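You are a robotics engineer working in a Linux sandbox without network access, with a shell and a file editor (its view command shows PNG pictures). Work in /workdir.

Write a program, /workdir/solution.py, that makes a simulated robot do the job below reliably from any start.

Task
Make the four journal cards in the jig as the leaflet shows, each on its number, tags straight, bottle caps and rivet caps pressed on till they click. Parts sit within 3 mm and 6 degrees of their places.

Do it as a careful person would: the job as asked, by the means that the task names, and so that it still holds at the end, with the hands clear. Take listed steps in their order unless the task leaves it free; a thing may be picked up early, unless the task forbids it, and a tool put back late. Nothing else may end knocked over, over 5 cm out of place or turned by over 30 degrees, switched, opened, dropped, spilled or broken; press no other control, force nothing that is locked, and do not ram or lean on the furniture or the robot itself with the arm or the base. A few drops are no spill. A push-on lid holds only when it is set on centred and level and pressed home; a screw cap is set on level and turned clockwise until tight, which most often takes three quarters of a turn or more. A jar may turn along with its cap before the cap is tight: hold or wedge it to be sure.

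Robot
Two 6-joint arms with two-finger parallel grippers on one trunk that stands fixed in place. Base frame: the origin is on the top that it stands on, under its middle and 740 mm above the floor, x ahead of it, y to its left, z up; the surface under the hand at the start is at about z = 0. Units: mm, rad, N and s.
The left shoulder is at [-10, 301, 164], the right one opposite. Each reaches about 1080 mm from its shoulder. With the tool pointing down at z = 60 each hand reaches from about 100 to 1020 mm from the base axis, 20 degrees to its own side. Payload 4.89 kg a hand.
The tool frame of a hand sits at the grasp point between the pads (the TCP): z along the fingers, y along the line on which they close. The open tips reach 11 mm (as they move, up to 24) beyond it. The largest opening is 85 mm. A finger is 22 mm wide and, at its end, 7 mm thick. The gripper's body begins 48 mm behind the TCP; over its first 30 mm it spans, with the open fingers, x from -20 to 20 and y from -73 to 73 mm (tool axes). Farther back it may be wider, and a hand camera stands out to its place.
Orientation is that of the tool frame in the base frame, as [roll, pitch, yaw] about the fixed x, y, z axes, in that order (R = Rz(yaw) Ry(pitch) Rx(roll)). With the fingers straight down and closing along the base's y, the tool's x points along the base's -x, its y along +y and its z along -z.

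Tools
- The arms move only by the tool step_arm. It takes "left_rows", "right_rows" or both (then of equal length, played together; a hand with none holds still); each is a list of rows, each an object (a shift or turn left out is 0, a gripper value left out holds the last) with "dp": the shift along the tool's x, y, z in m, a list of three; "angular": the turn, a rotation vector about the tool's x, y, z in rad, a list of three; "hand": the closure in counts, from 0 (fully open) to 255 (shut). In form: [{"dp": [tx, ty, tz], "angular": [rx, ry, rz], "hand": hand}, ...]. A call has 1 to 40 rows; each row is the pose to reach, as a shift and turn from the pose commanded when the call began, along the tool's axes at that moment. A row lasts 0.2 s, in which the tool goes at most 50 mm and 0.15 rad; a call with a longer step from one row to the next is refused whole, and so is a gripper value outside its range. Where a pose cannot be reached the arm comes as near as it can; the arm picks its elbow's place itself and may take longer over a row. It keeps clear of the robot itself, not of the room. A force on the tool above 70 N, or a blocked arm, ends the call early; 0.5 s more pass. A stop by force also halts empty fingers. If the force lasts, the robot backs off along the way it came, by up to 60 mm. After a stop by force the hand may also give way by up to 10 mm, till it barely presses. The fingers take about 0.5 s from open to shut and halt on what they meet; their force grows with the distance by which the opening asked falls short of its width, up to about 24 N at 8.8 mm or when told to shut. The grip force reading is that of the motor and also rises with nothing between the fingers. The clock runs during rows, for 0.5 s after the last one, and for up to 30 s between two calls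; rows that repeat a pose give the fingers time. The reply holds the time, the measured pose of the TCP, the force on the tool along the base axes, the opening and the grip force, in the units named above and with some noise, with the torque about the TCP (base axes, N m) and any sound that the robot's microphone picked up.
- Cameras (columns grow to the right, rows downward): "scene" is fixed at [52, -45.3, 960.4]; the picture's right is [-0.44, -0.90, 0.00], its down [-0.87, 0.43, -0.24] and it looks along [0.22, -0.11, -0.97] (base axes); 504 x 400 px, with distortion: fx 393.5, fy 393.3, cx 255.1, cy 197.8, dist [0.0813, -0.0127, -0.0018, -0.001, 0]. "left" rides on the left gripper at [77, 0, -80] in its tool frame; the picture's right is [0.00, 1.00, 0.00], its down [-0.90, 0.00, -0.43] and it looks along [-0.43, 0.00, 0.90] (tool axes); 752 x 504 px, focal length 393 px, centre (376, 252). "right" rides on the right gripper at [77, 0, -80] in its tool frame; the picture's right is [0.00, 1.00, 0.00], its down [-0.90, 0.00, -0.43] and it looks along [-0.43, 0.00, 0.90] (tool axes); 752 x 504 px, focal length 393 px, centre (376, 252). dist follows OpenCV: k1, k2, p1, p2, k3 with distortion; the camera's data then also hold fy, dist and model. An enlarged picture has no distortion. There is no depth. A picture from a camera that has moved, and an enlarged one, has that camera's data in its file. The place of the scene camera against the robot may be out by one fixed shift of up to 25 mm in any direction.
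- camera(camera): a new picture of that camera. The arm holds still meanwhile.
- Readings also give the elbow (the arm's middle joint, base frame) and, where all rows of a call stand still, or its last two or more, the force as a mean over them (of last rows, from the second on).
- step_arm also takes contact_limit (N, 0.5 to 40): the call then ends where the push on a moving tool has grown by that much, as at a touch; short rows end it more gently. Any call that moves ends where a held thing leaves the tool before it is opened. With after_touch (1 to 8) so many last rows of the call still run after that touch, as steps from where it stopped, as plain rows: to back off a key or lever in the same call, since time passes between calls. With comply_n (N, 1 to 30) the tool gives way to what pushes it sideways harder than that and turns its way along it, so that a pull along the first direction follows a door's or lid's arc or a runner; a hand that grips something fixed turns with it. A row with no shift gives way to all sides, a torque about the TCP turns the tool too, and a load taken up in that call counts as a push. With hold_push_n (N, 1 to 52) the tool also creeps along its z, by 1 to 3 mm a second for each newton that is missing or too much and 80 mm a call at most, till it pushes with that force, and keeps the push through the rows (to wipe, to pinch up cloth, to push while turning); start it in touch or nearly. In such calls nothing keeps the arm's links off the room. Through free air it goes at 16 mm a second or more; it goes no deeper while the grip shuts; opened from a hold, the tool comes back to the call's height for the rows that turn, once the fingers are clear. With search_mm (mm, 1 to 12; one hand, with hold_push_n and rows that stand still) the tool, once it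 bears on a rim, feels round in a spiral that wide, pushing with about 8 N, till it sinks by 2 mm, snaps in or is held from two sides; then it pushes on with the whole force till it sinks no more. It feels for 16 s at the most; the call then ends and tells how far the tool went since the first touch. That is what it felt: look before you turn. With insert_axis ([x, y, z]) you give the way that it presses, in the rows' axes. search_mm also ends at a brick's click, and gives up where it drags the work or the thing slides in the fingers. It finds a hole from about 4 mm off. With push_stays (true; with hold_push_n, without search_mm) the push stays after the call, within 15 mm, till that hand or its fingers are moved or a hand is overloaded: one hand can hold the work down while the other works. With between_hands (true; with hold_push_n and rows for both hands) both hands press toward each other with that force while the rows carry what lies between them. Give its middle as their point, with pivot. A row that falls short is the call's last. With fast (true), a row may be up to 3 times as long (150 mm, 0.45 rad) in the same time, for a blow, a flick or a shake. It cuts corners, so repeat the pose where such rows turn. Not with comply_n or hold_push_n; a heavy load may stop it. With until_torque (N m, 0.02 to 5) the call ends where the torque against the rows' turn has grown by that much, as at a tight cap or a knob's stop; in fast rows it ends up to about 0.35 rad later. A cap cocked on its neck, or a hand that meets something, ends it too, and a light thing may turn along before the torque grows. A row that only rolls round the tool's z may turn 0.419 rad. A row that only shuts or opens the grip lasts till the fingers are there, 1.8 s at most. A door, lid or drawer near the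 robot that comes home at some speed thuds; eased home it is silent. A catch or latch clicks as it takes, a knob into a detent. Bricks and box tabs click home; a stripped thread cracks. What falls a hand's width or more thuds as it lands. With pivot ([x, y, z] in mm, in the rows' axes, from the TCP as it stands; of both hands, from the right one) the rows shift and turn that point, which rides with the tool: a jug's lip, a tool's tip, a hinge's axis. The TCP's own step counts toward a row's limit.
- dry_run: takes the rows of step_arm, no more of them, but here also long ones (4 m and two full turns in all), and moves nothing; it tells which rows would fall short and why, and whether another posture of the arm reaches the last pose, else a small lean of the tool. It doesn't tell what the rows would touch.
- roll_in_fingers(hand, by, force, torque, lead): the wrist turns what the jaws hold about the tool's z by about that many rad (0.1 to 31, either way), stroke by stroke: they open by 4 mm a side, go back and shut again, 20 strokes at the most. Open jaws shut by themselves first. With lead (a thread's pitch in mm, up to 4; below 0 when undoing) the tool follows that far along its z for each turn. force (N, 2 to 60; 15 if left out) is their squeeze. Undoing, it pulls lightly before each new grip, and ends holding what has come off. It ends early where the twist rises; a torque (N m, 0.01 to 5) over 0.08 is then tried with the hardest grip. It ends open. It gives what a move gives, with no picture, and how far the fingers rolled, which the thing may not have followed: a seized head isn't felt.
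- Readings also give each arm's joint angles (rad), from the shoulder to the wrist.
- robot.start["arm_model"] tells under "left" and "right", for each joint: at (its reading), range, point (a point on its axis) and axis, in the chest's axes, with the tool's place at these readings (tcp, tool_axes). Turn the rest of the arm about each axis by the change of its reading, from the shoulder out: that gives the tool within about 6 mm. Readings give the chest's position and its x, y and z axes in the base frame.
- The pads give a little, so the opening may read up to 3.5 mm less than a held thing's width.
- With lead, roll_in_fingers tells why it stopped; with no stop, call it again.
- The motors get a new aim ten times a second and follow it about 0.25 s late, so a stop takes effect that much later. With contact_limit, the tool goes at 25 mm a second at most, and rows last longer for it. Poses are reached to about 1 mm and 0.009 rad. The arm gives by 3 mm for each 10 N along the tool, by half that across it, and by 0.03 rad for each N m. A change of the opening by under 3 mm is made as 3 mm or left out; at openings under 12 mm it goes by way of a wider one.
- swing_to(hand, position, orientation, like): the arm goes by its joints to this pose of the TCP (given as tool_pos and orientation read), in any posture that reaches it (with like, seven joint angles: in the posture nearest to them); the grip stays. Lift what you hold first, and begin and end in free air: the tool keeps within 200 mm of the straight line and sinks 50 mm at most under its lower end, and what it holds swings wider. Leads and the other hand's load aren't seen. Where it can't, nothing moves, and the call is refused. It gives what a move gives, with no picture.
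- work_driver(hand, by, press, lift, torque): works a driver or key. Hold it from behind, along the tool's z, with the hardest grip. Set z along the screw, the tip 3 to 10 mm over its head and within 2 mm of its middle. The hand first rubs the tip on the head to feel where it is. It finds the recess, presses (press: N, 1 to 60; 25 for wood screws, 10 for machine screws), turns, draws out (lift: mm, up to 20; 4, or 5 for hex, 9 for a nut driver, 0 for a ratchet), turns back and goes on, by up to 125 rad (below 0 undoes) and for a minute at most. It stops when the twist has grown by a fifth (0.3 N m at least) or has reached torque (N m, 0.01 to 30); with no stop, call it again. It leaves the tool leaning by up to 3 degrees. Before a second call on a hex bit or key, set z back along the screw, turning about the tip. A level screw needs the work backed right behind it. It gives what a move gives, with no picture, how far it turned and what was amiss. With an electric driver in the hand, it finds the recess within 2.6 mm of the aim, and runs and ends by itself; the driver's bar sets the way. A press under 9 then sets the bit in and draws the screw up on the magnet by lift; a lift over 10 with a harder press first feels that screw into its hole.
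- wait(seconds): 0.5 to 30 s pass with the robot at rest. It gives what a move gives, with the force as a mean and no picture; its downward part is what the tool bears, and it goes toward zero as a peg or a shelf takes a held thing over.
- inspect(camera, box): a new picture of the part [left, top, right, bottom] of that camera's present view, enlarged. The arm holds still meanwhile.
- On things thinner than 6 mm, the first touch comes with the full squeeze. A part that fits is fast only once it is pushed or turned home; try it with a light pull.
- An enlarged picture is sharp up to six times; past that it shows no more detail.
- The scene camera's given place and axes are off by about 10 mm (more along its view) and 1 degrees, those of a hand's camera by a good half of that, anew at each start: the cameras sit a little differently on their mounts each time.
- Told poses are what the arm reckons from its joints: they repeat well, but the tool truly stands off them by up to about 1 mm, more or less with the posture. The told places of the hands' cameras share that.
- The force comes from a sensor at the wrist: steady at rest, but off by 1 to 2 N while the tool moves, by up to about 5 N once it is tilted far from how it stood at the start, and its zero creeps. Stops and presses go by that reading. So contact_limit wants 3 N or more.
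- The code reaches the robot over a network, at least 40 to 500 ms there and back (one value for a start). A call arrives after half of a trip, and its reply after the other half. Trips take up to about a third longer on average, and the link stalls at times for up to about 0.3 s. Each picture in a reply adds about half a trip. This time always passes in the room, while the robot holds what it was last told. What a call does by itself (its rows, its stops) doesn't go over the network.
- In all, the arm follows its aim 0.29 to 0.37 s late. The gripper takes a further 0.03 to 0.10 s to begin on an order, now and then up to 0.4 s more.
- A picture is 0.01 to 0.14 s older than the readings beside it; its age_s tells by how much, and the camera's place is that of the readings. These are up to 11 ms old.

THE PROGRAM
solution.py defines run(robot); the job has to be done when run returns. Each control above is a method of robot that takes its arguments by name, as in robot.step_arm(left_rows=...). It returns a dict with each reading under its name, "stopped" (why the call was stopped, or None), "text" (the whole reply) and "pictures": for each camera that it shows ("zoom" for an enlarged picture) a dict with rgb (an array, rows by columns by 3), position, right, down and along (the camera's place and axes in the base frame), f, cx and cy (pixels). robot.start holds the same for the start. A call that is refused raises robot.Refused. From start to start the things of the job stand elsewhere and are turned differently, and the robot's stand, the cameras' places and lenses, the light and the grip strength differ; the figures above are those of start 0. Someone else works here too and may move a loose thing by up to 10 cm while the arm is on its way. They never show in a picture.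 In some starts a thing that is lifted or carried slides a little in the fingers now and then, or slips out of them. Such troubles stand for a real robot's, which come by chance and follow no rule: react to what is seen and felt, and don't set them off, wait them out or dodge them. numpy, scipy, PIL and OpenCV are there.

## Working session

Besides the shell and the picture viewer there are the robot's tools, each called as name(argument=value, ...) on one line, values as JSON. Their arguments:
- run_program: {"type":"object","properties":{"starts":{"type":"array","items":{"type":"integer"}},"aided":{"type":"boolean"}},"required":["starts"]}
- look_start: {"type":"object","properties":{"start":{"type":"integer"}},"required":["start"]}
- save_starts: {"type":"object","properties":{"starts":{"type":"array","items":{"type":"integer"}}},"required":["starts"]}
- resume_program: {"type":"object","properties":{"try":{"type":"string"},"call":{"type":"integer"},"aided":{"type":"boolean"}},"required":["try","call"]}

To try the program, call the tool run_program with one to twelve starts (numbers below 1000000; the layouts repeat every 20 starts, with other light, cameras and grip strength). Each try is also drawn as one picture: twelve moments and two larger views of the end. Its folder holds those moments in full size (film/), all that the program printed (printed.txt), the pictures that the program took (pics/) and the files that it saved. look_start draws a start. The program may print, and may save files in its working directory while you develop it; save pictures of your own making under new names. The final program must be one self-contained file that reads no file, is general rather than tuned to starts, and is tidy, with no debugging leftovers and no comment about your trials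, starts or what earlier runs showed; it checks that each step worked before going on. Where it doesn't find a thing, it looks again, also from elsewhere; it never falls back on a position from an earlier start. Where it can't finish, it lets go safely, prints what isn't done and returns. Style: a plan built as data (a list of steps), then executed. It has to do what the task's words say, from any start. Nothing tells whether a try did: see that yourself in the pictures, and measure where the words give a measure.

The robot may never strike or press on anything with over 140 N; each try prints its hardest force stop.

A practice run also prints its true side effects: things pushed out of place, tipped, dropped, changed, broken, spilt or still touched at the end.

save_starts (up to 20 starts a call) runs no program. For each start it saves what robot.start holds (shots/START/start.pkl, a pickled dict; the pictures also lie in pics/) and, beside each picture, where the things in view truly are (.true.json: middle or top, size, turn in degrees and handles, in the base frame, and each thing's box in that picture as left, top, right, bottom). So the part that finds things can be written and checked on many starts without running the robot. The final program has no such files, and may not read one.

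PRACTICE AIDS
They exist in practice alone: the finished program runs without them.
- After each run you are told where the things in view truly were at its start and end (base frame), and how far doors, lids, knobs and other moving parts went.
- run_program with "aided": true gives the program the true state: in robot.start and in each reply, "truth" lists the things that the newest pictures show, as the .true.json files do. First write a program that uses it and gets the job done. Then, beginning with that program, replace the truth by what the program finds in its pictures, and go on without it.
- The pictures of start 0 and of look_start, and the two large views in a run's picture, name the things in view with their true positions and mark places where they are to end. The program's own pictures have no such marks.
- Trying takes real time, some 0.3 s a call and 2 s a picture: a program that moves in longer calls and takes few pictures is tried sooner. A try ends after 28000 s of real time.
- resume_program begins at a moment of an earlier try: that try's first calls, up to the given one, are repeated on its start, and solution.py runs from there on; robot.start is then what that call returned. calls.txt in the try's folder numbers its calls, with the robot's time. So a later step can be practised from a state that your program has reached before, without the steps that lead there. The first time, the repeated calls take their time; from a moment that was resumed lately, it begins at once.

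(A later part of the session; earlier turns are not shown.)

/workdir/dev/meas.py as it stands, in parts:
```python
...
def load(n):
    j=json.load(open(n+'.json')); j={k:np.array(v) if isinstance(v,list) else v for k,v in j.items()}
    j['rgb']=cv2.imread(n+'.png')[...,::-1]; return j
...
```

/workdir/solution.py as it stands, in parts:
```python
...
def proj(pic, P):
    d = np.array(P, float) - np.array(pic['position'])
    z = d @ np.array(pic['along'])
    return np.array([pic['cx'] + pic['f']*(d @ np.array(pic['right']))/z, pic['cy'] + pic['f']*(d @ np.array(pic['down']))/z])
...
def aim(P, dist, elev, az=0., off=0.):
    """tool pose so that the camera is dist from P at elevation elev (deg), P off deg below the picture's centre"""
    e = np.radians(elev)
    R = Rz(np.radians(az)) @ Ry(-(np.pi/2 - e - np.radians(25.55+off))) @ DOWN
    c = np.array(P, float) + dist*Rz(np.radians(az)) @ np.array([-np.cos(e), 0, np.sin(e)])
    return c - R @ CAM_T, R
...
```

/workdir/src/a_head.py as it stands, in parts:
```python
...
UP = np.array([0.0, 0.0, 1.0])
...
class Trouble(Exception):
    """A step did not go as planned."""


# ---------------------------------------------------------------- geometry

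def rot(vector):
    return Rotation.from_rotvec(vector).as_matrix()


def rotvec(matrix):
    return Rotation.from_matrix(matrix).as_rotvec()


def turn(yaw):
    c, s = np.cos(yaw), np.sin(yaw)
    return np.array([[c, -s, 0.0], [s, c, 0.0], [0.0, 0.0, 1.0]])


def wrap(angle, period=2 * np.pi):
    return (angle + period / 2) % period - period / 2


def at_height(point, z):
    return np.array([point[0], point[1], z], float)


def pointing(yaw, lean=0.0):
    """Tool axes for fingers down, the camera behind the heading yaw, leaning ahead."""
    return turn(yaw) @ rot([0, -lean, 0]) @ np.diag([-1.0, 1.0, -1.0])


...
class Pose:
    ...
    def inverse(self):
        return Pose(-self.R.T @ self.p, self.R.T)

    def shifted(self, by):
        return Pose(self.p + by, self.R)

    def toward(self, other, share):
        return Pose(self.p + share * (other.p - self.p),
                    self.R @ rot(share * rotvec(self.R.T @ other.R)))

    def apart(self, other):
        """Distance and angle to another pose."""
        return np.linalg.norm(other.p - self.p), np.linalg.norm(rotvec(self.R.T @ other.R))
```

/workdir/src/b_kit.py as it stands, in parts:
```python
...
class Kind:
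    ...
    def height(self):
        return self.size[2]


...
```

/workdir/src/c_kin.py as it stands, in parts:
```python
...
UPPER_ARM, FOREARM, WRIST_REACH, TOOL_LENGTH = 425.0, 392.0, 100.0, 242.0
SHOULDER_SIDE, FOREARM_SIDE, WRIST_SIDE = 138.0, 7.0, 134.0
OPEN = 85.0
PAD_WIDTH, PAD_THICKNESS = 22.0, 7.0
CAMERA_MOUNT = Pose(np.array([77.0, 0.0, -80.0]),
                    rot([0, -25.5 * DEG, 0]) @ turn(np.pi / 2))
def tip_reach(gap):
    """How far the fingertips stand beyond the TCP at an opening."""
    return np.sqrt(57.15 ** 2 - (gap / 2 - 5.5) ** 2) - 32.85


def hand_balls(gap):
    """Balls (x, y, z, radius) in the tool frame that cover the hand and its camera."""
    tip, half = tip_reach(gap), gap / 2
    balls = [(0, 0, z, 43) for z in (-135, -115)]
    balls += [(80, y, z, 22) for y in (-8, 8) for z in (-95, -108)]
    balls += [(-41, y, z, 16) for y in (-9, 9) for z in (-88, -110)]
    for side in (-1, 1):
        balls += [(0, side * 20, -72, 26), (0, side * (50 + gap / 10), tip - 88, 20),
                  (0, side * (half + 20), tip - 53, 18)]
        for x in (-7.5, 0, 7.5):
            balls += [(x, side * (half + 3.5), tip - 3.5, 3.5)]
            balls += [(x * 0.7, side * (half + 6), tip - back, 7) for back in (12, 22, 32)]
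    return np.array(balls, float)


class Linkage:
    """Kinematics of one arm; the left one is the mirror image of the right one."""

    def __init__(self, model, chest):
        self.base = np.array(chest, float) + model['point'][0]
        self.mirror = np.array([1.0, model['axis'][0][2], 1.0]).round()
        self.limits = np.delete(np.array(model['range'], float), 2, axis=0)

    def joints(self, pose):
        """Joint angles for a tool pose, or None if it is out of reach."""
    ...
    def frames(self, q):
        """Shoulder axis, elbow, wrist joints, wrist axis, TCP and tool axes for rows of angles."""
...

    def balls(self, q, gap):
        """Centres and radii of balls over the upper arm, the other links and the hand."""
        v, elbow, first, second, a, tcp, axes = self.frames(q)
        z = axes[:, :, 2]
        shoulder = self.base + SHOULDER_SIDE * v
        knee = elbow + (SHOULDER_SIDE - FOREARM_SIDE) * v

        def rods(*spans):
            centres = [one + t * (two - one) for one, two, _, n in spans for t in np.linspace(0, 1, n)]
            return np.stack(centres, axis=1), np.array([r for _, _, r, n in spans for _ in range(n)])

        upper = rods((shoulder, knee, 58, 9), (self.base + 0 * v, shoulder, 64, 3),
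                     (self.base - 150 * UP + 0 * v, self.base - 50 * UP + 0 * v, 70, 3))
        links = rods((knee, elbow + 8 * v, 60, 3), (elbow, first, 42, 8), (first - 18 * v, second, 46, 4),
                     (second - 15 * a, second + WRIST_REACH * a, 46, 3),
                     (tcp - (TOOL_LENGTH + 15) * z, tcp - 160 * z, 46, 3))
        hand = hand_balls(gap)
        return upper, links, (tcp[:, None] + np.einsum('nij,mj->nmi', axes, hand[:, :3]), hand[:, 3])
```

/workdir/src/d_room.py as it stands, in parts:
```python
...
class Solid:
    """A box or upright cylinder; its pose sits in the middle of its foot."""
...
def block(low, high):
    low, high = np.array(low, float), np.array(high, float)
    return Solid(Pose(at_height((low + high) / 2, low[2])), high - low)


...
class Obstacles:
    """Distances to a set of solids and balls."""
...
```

```bash
cd /workdir; python3 - <<'E'
p='src/c_kin.py'; s=open(p).read()
a=s.index('def hand_balls'); b=s.index('class Linkage')
s=s[:a]+'''def hand_balls(gap):
    """Balls (x, y, z, radius) in the tool frame over the hand's body, and over its fingers."""
    tip, half = tip_reach(gap), gap / 2
    body = [(0, 0, z, 43) for z in (-135, -115)]
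    body += [(80, y, z, 22) for y in (-8, 8) for z in (-95, -108)]
    body += [(-41, y, z, 16) for y in (-9, 9) for z in (-88, -110)]
    fingers = []
    for side in (-1, 1):
        body += [(0, side * 20, -72, 26), (0, side * (50 + gap / 10), tip - 88, 20),
                 (0, side * (half + 20), tip - 53, 18)]
        for x in (-1, 0, 1):
            fingers += [(7.5 * x, side * (half + 3.5), tip - 3.5, 3.5)]
            fingers += [(11 * x, side * (half + out), tip, 0) for out in (0, PAD_THICKNESS)]
            fingers += [(5 * x, side * (half + 6), tip - back, 6.5) for back in (12, 22, 32)]
    return np.array(body, float), np.array(fingers, float)


'''+s[b:]
a=s.index('    def balls(self')
s=s[:a]+'''    def balls(self, q, gap):
        """Centres (a row for each posture) and radii of balls over the parts of the arm."""
        v, elbow, first, second, a, tcp, axes = self.frames(q)
        z, base = axes[:, :, 2], self.base + 0 * v
        shoulder, knee = base + SHOULDER_SIDE * v, elbow + (SHOULDER_SIDE - FOREARM_SIDE) * v

        def rods(*spans):
            centres = [one + t * (two - one) for one, two, _, n in spans for t in np.linspace(0, 1, n)]
            return np.stack(centres, axis=1), np.array([r for _, _, r, n in spans for _ in range(n)])

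        body, fingers = ((tcp[:, None] + np.einsum('nij,mj->nmi', axes, b[:, :3]), b[:, 3]) for b in hand_balls(gap))
        return {'column': rods((base - 150 * UP, base - 50 * UP, 70, 3), (base, shoulder, 64, 3)),
                'arm': rods((shoulder, knee, 58, 9), (knee, elbow + 8 * v, 60, 3), (elbow, first, 42, 8)),
                'wrist': rods((first - 18 * v, second, 46, 4), (second - 15 * a, second + WRIST_REACH * a, 46, 3),
                              (tcp - (TOOL_LENGTH + 15) * z, tcp - 160 * z, 46, 3)),
                'body': body, 'fingers': fingers}
'''
open(p,'w').write(s)
E
cat > src/e_shot.py <<'E'


# ---------------------------------------------------------------- pictures

class Shot:
    """A picture of a hand camera, with what stood in front of that camera."""

    def __init__(self, picture, hand, blockers):
        self.rgb = np.asarray(picture['rgb'], np.float32)
        self.tone = cv2.GaussianBlur(np.sqrt(self.rgb + 4), (0, 0), 0.7)
        axes = np.array([picture[name] for name in ('right', 'down', 'along')], float).T
        self.told = Pose(np.array(picture['position'], float), Rotation.from_matrix(axes).as_matrix())
        self.focal = picture['f']
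        self.middle = np.array([picture['cx'], picture['cy']]) - 0.5
        self.hand, self.blockers = hand, blockers
        self.noise = np.median(np.linalg.norm(self.tone[:, 2:] - self.tone[:, :-2], axis=2)) / 2

    @property
    def pose(self):
        return self.told @ self.hand.correction

    def project(self, points):
        local = self.pose.inverse() @ points
        return self.middle + self.focal * local[..., :2] / np.maximum(local[..., 2:], 1)

    def pixel_size(self, point):
        return (self.pose.inverse() @ point)[..., 2] / self.focal

    def shows(self, points, blockers=()):
        """Which points lie in the picture with nothing known in front of them."""
        pixels = self.project(points)
        free = ((pixels > 2) & (pixels < np.array(self.rgb.shape[1::-1]) - 3)).all(axis=-1)
        for solid in [*self.blockers, *blockers]:
            into = solid.pose.inverse()
            eye = into @ self.pose.p
            rays = into @ points - eye + 1e-9
            half = np.array(solid.size) / 2
            low, high = (half * [-1, -1, 0] - eye) / rays, (half * [1, 1, 2] - eye) / rays
            enters, leaves = np.minimum(low, high).max(axis=-1), np.maximum(low, high).min(axis=-1)
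            free &= (enters > leaves) | (enters > 1) | (leaves < 0)
        return free

    @staticmethod
    def read(image, pixels):
        pixels = pixels.astype(np.float32)
        flat = pixels.reshape(len(pixels), -1, 2)
        values = cv2.remap(image, flat[..., 0], flat[..., 1], cv2.INTER_LINEAR, borderMode=cv2.BORDER_REPLICATE)
        return values.reshape(*pixels.shape[:-1], 3)

    def colours(self, points):
        return self.read(self.rgb, self.project(points))

    def patch(self, plane, half, cell):
        """The picture laid on a plane (rows along its x, columns along its y), and where that holds."""
        x, y = (np.arange(-round(h / cell), round(h / cell) + 1) * cell for h in half)
        points = plane @ np.stack(np.meshgrid(x, y, [0.0], indexing='ij'), axis=-1)[:, :, 0]
        blur = 0.4 * cell / max(self.pixel_size(plane.p), 1e-3)
        image = cv2.GaussianBlur(self.rgb, (0, 0), min(blur, 8)) if blur > 0.6 else self.rgb
        free = self.shows(points[::3, ::3]).astype(np.uint8)
        free = cv2.erode(cv2.resize(free, (len(y), len(x)), interpolation=cv2.INTER_NEAREST), np.ones((5, 5)))
        return self.read(image, self.project(points)), free > 0

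    def grain(self, plane, half, cell):
        """Directions of the edges on a plane, as complex numbers with twice their angle."""
        image, free = self.patch(plane, half, cell)
        tone = cv2.GaussianBlur(np.sqrt(image + 4), (0, 0), 0.7)
        slope = np.gradient(tone, axis=0) + 1j * np.gradient(tone, axis=1)
        power = (np.abs(slope) ** 2).sum(axis=2)
        floor = 6 * np.median(power[free]) + 0.002 if free.any() else 1
        return ndimage.gaussian_filter((slope ** 2).sum(axis=2) / (power + floor) * free, 0.6), free

    def outline(self, kind, pose):
        """The edges of a thing that face this camera, in the thing's frame."""
        rays = kind.rims[..., :3] - pose.inverse() @ self.pose.p
        outermost = np.argmax((rays * kind.rims[..., 3:]).sum(axis=2) / np.abs(rays[..., 2]), axis=0)
        rim = kind.rims[outermost, np.arange(len(outermost))]
        return np.vstack([kind.marks, rim[rim[:, 2] < kind.height] if len(kind.marks) else rim])

    def trace(self, thing, reach, blockers=()):
        """Find a thing's edges near where its pose puts them.

        Gives the points (in its frame), the way across each edge (square to the line of
        sight, in the camera's frame), how far along that way it shows and how clearly.
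        """
        edges = self.outline(thing.kind, thing.pose)
        edges = edges[self.shows(thing.pose @ edges[:, :3], blockers)]
        if len(edges) < 3:
            return np.empty((0, 3)), np.empty((0, 3)), np.empty(0), np.empty(0)
        seen = self.pose.inverse() @ thing.pose
        places, along = seen @ edges[:, :3], np.cross(UP, edges[:, 3:]) @ seen.R.T
        across = np.cross(along, places)
        across /= np.linalg.norm(across, axis=1, keepdims=True)
        pixel = places[:, 2].mean() / self.focal
        blur = max(0.7 * pixel, reach / 8, 0.06)
        steps = np.arange(-round(2 * reach / blur) - 5, round(2 * reach / blur) + 6) * blur / 2
        points = (places[:, None, None] + steps[:, None, None] * across[:, None, None]
                  + np.linspace(-0.4, 0.4, 5)[:, None] * along[:, None, None])
        profile = self.read(self.tone, self.middle + self.focal * points[..., :2] / points[..., 2:]).mean(axis=2)
        rise = np.linalg.norm(ndimage.gaussian_filter1d(profile, 2, axis=1, order=1, mode='nearest'), axis=2)
        peaks = (rise >= np.roll(rise, 1, axis=1)) & (rise >= np.roll(rise, -1, axis=1))
        merit = np.sqrt(rise) * peaks * np.exp(-(steps / reach) ** 2)
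        best, row = 1 + np.argmax(merit[:, 1:-1], axis=1), np.arange(len(edges))
        before, at, after = rise[row, best - 1], rise[row, best], rise[row, best + 1]
        shift = np.clip(0.5 * (before - after) / (before - 2 * at + after - 1e-9), -1, 1)
        contrast = 5 * at * peaks[row, best]
        clarity = contrast ** 2 / (contrast ** 2 + (0.15 + 2 * self.noise) ** 2)
        return edges[:, :3], across, steps[best] + shift * blur / 2, clarity


def seek(shot, kind, centre, reach, cell, yaws=None, count=1):
    """The likeliest poses, with their scores, of a thing standing near centre and at its height."""
    if yaws is None:
        yaws = np.linspace(0, kind.period, 1 + int(kind.period * kind.radius / cell / 2.5), endpoint=False)
    plane = Pose(centre + kind.height * UP)
    edges = kind.marks
    if not len(edges):
        edges, eye = shot.outline(kind, Pose(centre)).copy(), shot.pose.p - centre
        edges[:, :3] = eye + (edges[:, :3] - eye) * ((kind.height - eye[2]) / (edges[:, 2:3] - eye[2]))
    size = int(np.linalg.norm(edges[:, :2], axis=1).max() / cell) + 2
    grain, _ = shot.grain(plane, np.broadcast_to(reach, 2) + size * cell, cell)
    grain = np.dstack([grain.real, grain.imag]).astype(np.float32)
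    scores = []
    for yaw in yaws:
        cells = np.round(edges[:, :3] @ turn(yaw).T / cell).astype(int) + size
        doubled = 2 * (np.arctan2(edges[:, 4], edges[:, 3]) + yaw)
        template = np.zeros((2 * size + 1, 2 * size + 1, 2), np.float32)
        np.add.at(template, (cells[:, 0], cells[:, 1]), np.stack([np.cos(doubled), np.sin(doubled)], axis=1))
        scores.append(cv2.matchTemplate(grain, template, cv2.TM_CCORR) / len(edges))
    score = np.max(scores, axis=0)
    peaks = np.argwhere(score == ndimage.maximum_filter(score, int(min(kind.size[:2]) / cell / 2) * 2 + 1))
    peaks = sorted(map(tuple, peaks), key=lambda peak: -score[peak])[:count]
    return [(Pose(centre + at_height((peak - (np.array(score.shape) - 1) / 2) * cell, 0),
                  turn(yaws[np.argmax([s[peak] for s in scores])])), score[peak]) for peak in peaks]


LEVEL = (5, 5, 0, 0, 0, 0.2)
LOOSE = (5, 5, 8, 0.15, 0.15, 0.2)
CAMERA_SLACK = (10, 10, 10, 0.02, 0.02, 0.02)


def nudge(twist):
    return Pose(twist[:3], rot(twist[3:]))


def fit(things, shots, slack, reach=2.0, hand=None, blockers=()):
    """Move things, and the camera of a hand if given, till their edges lie on those in the shots.

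    slack is how far each may be out, along and about its own axes. Gives for each thing the
    share of its visible edges that were found, in the shot that agrees least.
    """
    slack = np.concatenate([np.tile(slack, len(things)), np.multiply(CAMERA_SLACK, hand is not None)]) + 1e-6
    moved = np.zeros(len(slack))
    coarse = max(shot.pixel_size(things[0].top) for shot in shots)
    for span in [*np.geomspace(max(reach, 2 * coarse), max(0.4, coarse), 5), max(0.4, coarse)]:
        rows, gaps, weights, shares = [], [], [], [[] for _ in things]
        for (k, thing), shot in itertools.product(enumerate(things), shots):
            points, across, gap, clarity = shot.trace(thing, span, blockers)
            seen = shot.pose.inverse() @ thing.pose
            row = np.zeros((len(points), len(slack)))
            row[:, 6 * k:6 * k + 6] = np.hstack([across @ seen.R, np.cross(points, across @ seen.R)])
            row[:, -6:] = -np.hstack([across, np.cross(seen @ points, across)])
            rows.append(row), gaps.append(gap), weights.append(clarity * 20 / (20 + len(points)))
            if len(points) >= 12:
                shares[k].append(np.mean(clarity * (np.abs(gap) < 0.7 * span)))
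        rows, gaps, weights = np.vstack(rows), np.concatenate(gaps), np.concatenate(weights)
        step = np.zeros(len(slack))
        for width in span * np.array([1, 0.5, 0.35, 0.3]):
            trust = weights / (1 + ((gaps - rows @ step) / width) ** 2) ** 2 / (0.3 * span) ** 2
            step = np.linalg.solve(rows.T * trust @ rows + np.diag(slack ** -2.0),
                                   rows.T @ (trust * gaps) - moved / slack ** 2)
        moved += step
        for k, thing in enumerate(things):
            thing.pose = thing.pose @ nudge(step[6 * k:6 * k + 6])
        if hand is not None:
            hand.correction = hand.correction @ nudge(step[-6:])
    return [min(share, default=0.0) for share in shares]


def digit_match(shot, plane, half):
    """How well each digit matches what is printed round a plane's origin."""
    x, y = np.meshgrid((np.arange(32) - 15.5) / 16 * half[0], (23.5 - np.arange(48)) / 24 * half[1])
    match = {}
    for dx, dy in itertools.product((-0.7, 0, 0.7), repeat=2):
        light = shot.colours(plane @ np.dstack([x + dx, y + dy, 0 * x])).max(axis=2)
        ink = -np.minimum(light, np.percentile(light, 60)).reshape(12, 4, 8, 4).mean(axis=(1, 3)).ravel()
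        for digit, drawing in DIGITS.items():
            model = ['.+#'.index(c) for c in drawing.replace(' ', '')]
            match[digit] = max(match.get(digit, -1), np.corrcoef(ink + 1e-6 * x[0, :1], model)[0, 1])
    return match
E
cat > src/f_hand.py <<'E'


# ---------------------------------------------------------------- a hand

MARGINS = {'arm': 8, 'wrist': 8, 'body': 3, 'fingers': 0}


def vantage(axes, point, distance, ahead, aside=0.0):
    """The tool pose whose camera sees a point from that far, at those angles to the tool's z."""
    ray = np.array([-np.tan(ahead), np.tan(aside), 1])
    return Pose(point - axes @ (distance * ray / np.linalg.norm(ray) + CAMERA_MOUNT.p), axes)


def line(start, end, step):
    distance, angle = start.apart(end)
    count = 1 + int(max(distance / step, angle / 0.1))
    return [start.toward(end, k / count) for k in range(1, count + 1)]


class Hand:
    """One arm with its gripper and camera."""

    def __init__(self, robot, side):
        self.robot, self.side = robot, side
        self.arm = Linkage(robot.start['arm_model'][side], robot.start['chest position'])
        self.lens = robot.start['pictures'][side]
        self.correction = Pose(np.zeros(3))
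        self.white = np.ones(3)
        self.load, self.hold = None, None
        self.heard = ''
        self.take_readings(robot.start)
        self.aim = self.pose

    def take_readings(self, reply):
        self.pose = Pose(np.array(reply[f'{self.side}_tool_pos'], float),
                         Rotation.from_euler('xyz', reply[f'{self.side}_orientation']).as_matrix())
        self.angles = np.delete(np.array(reply[f'{self.side}_joint angles'], float), 2)
        self.force = np.array(reply[f'{self.side}_force'], float)
        self.gap = reply[f'{self.side}_finger_gap']
        self.heard += str(reply.get('heard', ''))

    # ---- moving

    def play(self, poses, gap=None, **limits):
        """Run through poses, one row each; tells why the robot stopped early, if it did."""
        for first in range(0, len(poses), 40):
            path = [self.aim] + poses[first:first + 40]
            steps = [self.aim.inverse() @ pose for pose in path[1:]]
            rows = [{'dp': (step.p / 1000).tolist(), 'angular': rotvec(step.R).tolist()} for step in steps]
            if gap is not None:
                rows[0]['hand'] = int(np.clip(round(255 * (1 - gap / OPEN)), 0, 255))
            reply = self.robot.step_arm(**{f'{self.side}_rows': rows}, **limits)
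            self.take_readings(reply)
            self.aim = path[-1]
            if reply['stopped']:
                passed = [pose for one, two in zip(path, path[1:]) for pose in [one] + line(one, two, 0.3)]
                self.aim = min(passed, key=lambda pose: np.dot(pose.apart(self.pose), [1, 100]))
                return reply['stopped']
        return None

    def follow(self, poses, gap=None):
        """Run through poses in free air and make sure that the hand got there."""
        stop = self.play(poses + poses[-1:], gap)
        distance, angle = self.pose.apart(poses[-1])
        if stop or distance > 1.6 or angle > 0.012:
            self.aim = self.pose
            if self.load and not self.holds():
                raise Dropped(f'the {self.load} slipped out of the fingers')
            if stop or distance > 15 or angle > 0.06:
                raise Trouble(f'the {self.side} arm did not get to its pose ({stop or "out of reach"})')
            self.play(line(self.aim, poses[-1], 20) + poses[-1:])

    def settle(self, target, tolerance=0.45):
        """Go straight to a pose and correct the aim till the hand is there."""
        self.follow(line(self.aim, target, 15))
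        for _ in range(4):
            error = target.p - self.pose.p
            if np.hypot(error[0], error[1]) <= tolerance:
                return
            self.aim = self.aim.shifted(-0.7 * error)
            self.play([target, target])

    def feel(self, target, limit):
        """Creep straight to a pose; tells whether something was touched on the way."""
        return bool(self.play(line(self.aim, target, 1.5), contact_limit=limit))

    def grip(self, gap):
        self.play([self.aim] * 3, gap)

    def holds(self):
        return self.gap > self.hold.width - 3

    # ---- planning

    def postures(self, poses):
        angles = [self.arm.joints(pose) for pose in poses]
        if any(q is None for q in angles) or self.arm.slack(np.array(angles)).min() < 0.05:
            return None
        return np.array(angles)

    def clearance(self, poses, gap, obstacles):
        """The least room, in each pose, round the fingers and round the rest of the arm."""
        angles = self.postures(poses)
        if angles is None:
            return np.full((2, len(poses)), -np.inf)
        balls = self.arm.balls(angles, gap)
        room = {}
        for name, margin in MARGINS.items():
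            centres, radii = balls[name]
            distance = obstacles.distance(centres.reshape(-1, 3)).reshape(len(poses), -1)
            room[name] = (distance - radii).min(axis=1) - margin
        for one, two in itertools.product(('body', 'fingers'), ('column', 'arm')):
            between = np.linalg.norm(balls[one][0][:, :, None] - balls[two][0][:, None], axis=3)
            room[one, two] = (between - balls[one][1][:, None] - balls[two][1]).min(axis=(1, 2)) - 12
        return np.array([room.pop('fingers'), np.min(list(room.values()), axis=0)])

    def leg(self, start, end):
        """Poses from one to another, swinging round the arm's base and turning as the joints would."""
        ends = [self.arm.joints(start), self.arm.joints(end)]
        if ends[0] is None or ends[1] is None:
            return None
        one, two = start.p - self.arm.base, end.p - self.arm.base
        sweep = wrap(np.arctan2(two[1], two[0]) - np.arctan2(one[1], one[0]))
        two = turn(-sweep) @ two
        length = np.linalg.norm(two - one) + abs(sweep) * max(np.hypot(*one[:2]), np.hypot(*two[:2]))
        turning = np.abs(ends[1] - ends[0])
        count = 1 + int(max(length / (28 if self.load else 40), turning.max() / 0.11))
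        while True:
            shares = np.arange(1, count + 1) / count
            turned = self.arm.poses(ends[0] + shares[:, None] * (ends[1] - ends[0]))
            poses = [Pose(self.arm.base + turn(t * sweep) @ (one + t * (two - one)), pose.R)
                     for t, pose in zip(shares, turned)]
            if max(a.apart(b)[1] for a, b in zip([start] + poses, poses)) < 0.13:
                return poses
            count += 1 + count // 5

    def route(self, goal, gap, obstacles):
        """Poses that lead to a goal clear of everything, or None."""
        start = self.aim
        needed = min(8, self.clearance([start, goal], gap, obstacles).min() - 1)
        if not np.isfinite(needed):
            return None
        detours = [[]]
        for lift in (60, 150):
            one, two = (pose.shifted(-lift * pose.R[:, 2]) for pose in (start, goal))
            detours += [[two], [one], [one, two], [start.shifted(lift * UP), goal.shifted(lift * UP)]]
        for x, share, z in itertools.product((360, 300, 440), (0.5, 0.2, 0.8), (160, 320)):
            middle = np.array([x, start.p[1] + share * (goal.p[1] - start.p[1]), z])
            one, two = (Pose(middle, pointing(pose.yaw + np.pi)) for pose in (start, goal))
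            detours += [[two], [one], [one, two]]
        for detour in detours:
            stops = [start, *detour, goal]
            legs = [self.leg(one, two) for one, two in zip(stops, stops[1:])]
            if all(legs):
                poses = [pose for leg in legs for pose in leg + leg[-1:]][:-1]
                if self.clearance(poses, gap, obstacles).min() >= needed:
                    return poses
        return None

    # ---- looking

    def blockers(self, pose, with_load=True):
        """What the camera has in front of it when the tool is in this pose."""
        tip, half = tip_reach(self.gap), self.gap / 2
        boxes = [block((-21, -76, tip - 110), (21, 76, tip - 62))]
        for side in (-1, 1):
            for inner, outer, width, back, front in ((0, 14, 13, 40, -2), (-1, 24, 15, 52, 30), (-1, 45, 19, 64, 46)):
                low, high = sorted((side * (half + inner), side * (half + outer)))
                boxes.append(block((-width, low, tip - back), (width, high, tip - front)))
        if self.load and with_load:
            boxes.append(Solid(self.hold.tool.inverse().shifted(-2 * UP), np.add(self.load.kind.size, 4)))
        return [Solid(pose @ box.pose, box.size) for box in boxes]

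    def shoot(self, points=None, with_load=True):
        """A picture enlarged to take in these points, or the whole view."""
        size = np.array(self.lens['rgb'].shape[1::-1], float)
        middle, half = size / 2, size / 2
        if points is not None:
            local = (self.pose @ CAMERA_MOUNT @ self.correction).inverse() @ points
            pixels = self.lens['f'] * local[:, :2] / np.maximum(local[:, 2:], 1) + [self.lens['cx'], self.lens['cy']]
            low, high = np.clip(pixels.min(axis=0), 0, size), np.clip(pixels.max(axis=0), 0, size)
            half = size / 2 * np.clip(((high - low) / size).max(), 1 / 6, 1)
            middle = np.clip((low + high) / 2, half, size - half)
        box = [int(round(v)) for v in (*(middle - half), *(middle + half))]
        picture = self.robot.inspect(camera=self.side, box=box)['pictures']['zoom']
        return Shot(picture, self, self.blockers(self.pose, with_load))
E
python3 - <<'E'
p='/workdir/src/a_head.py'; s=open(p).read()
s=s.replace('''    """A step did not go as planned."""
''','''    """A step did not go as planned."""


class Dropped(Trouble):
    """A carried part has left the fingers."""
''')
open(p,'w').write(s)
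E
cat > dev/e9.py <<'E'
def run(robot):
    hands = [Hand(robot, s) for s in ('left', 'right')]
    table = block((-300, -2000, -100), (1500, 2000, 0))
    for hand, other in (hands[::-1], hands):
        balls = other.arm.balls(other.angles, other.gap).values()
        obs = Obstacles([table], (np.vstack([c[0] for c, r in balls]), np.concatenate([r for c, r in balls])))
        hand.follow([hand.aim]); 
        side = np.sign(hand.arm.base[1])
        goal = Pose(hand.arm.base + [140, -side * WRIST_SIDE, 396], pointing(0))
        r = hand.route(goal, 0, obs)
        print(hand.side, len(r), hand.clearance(r, 0, obs).min(axis=1))
        hand.follow(r, 0)
        hand.shoot()
    hand = hands[0]
    hand.shoot()
    robot.camera(camera='scene')
E
cat src/[a-f]_*.py dev/e9.py > solution.py
```

```text
(no output)
```

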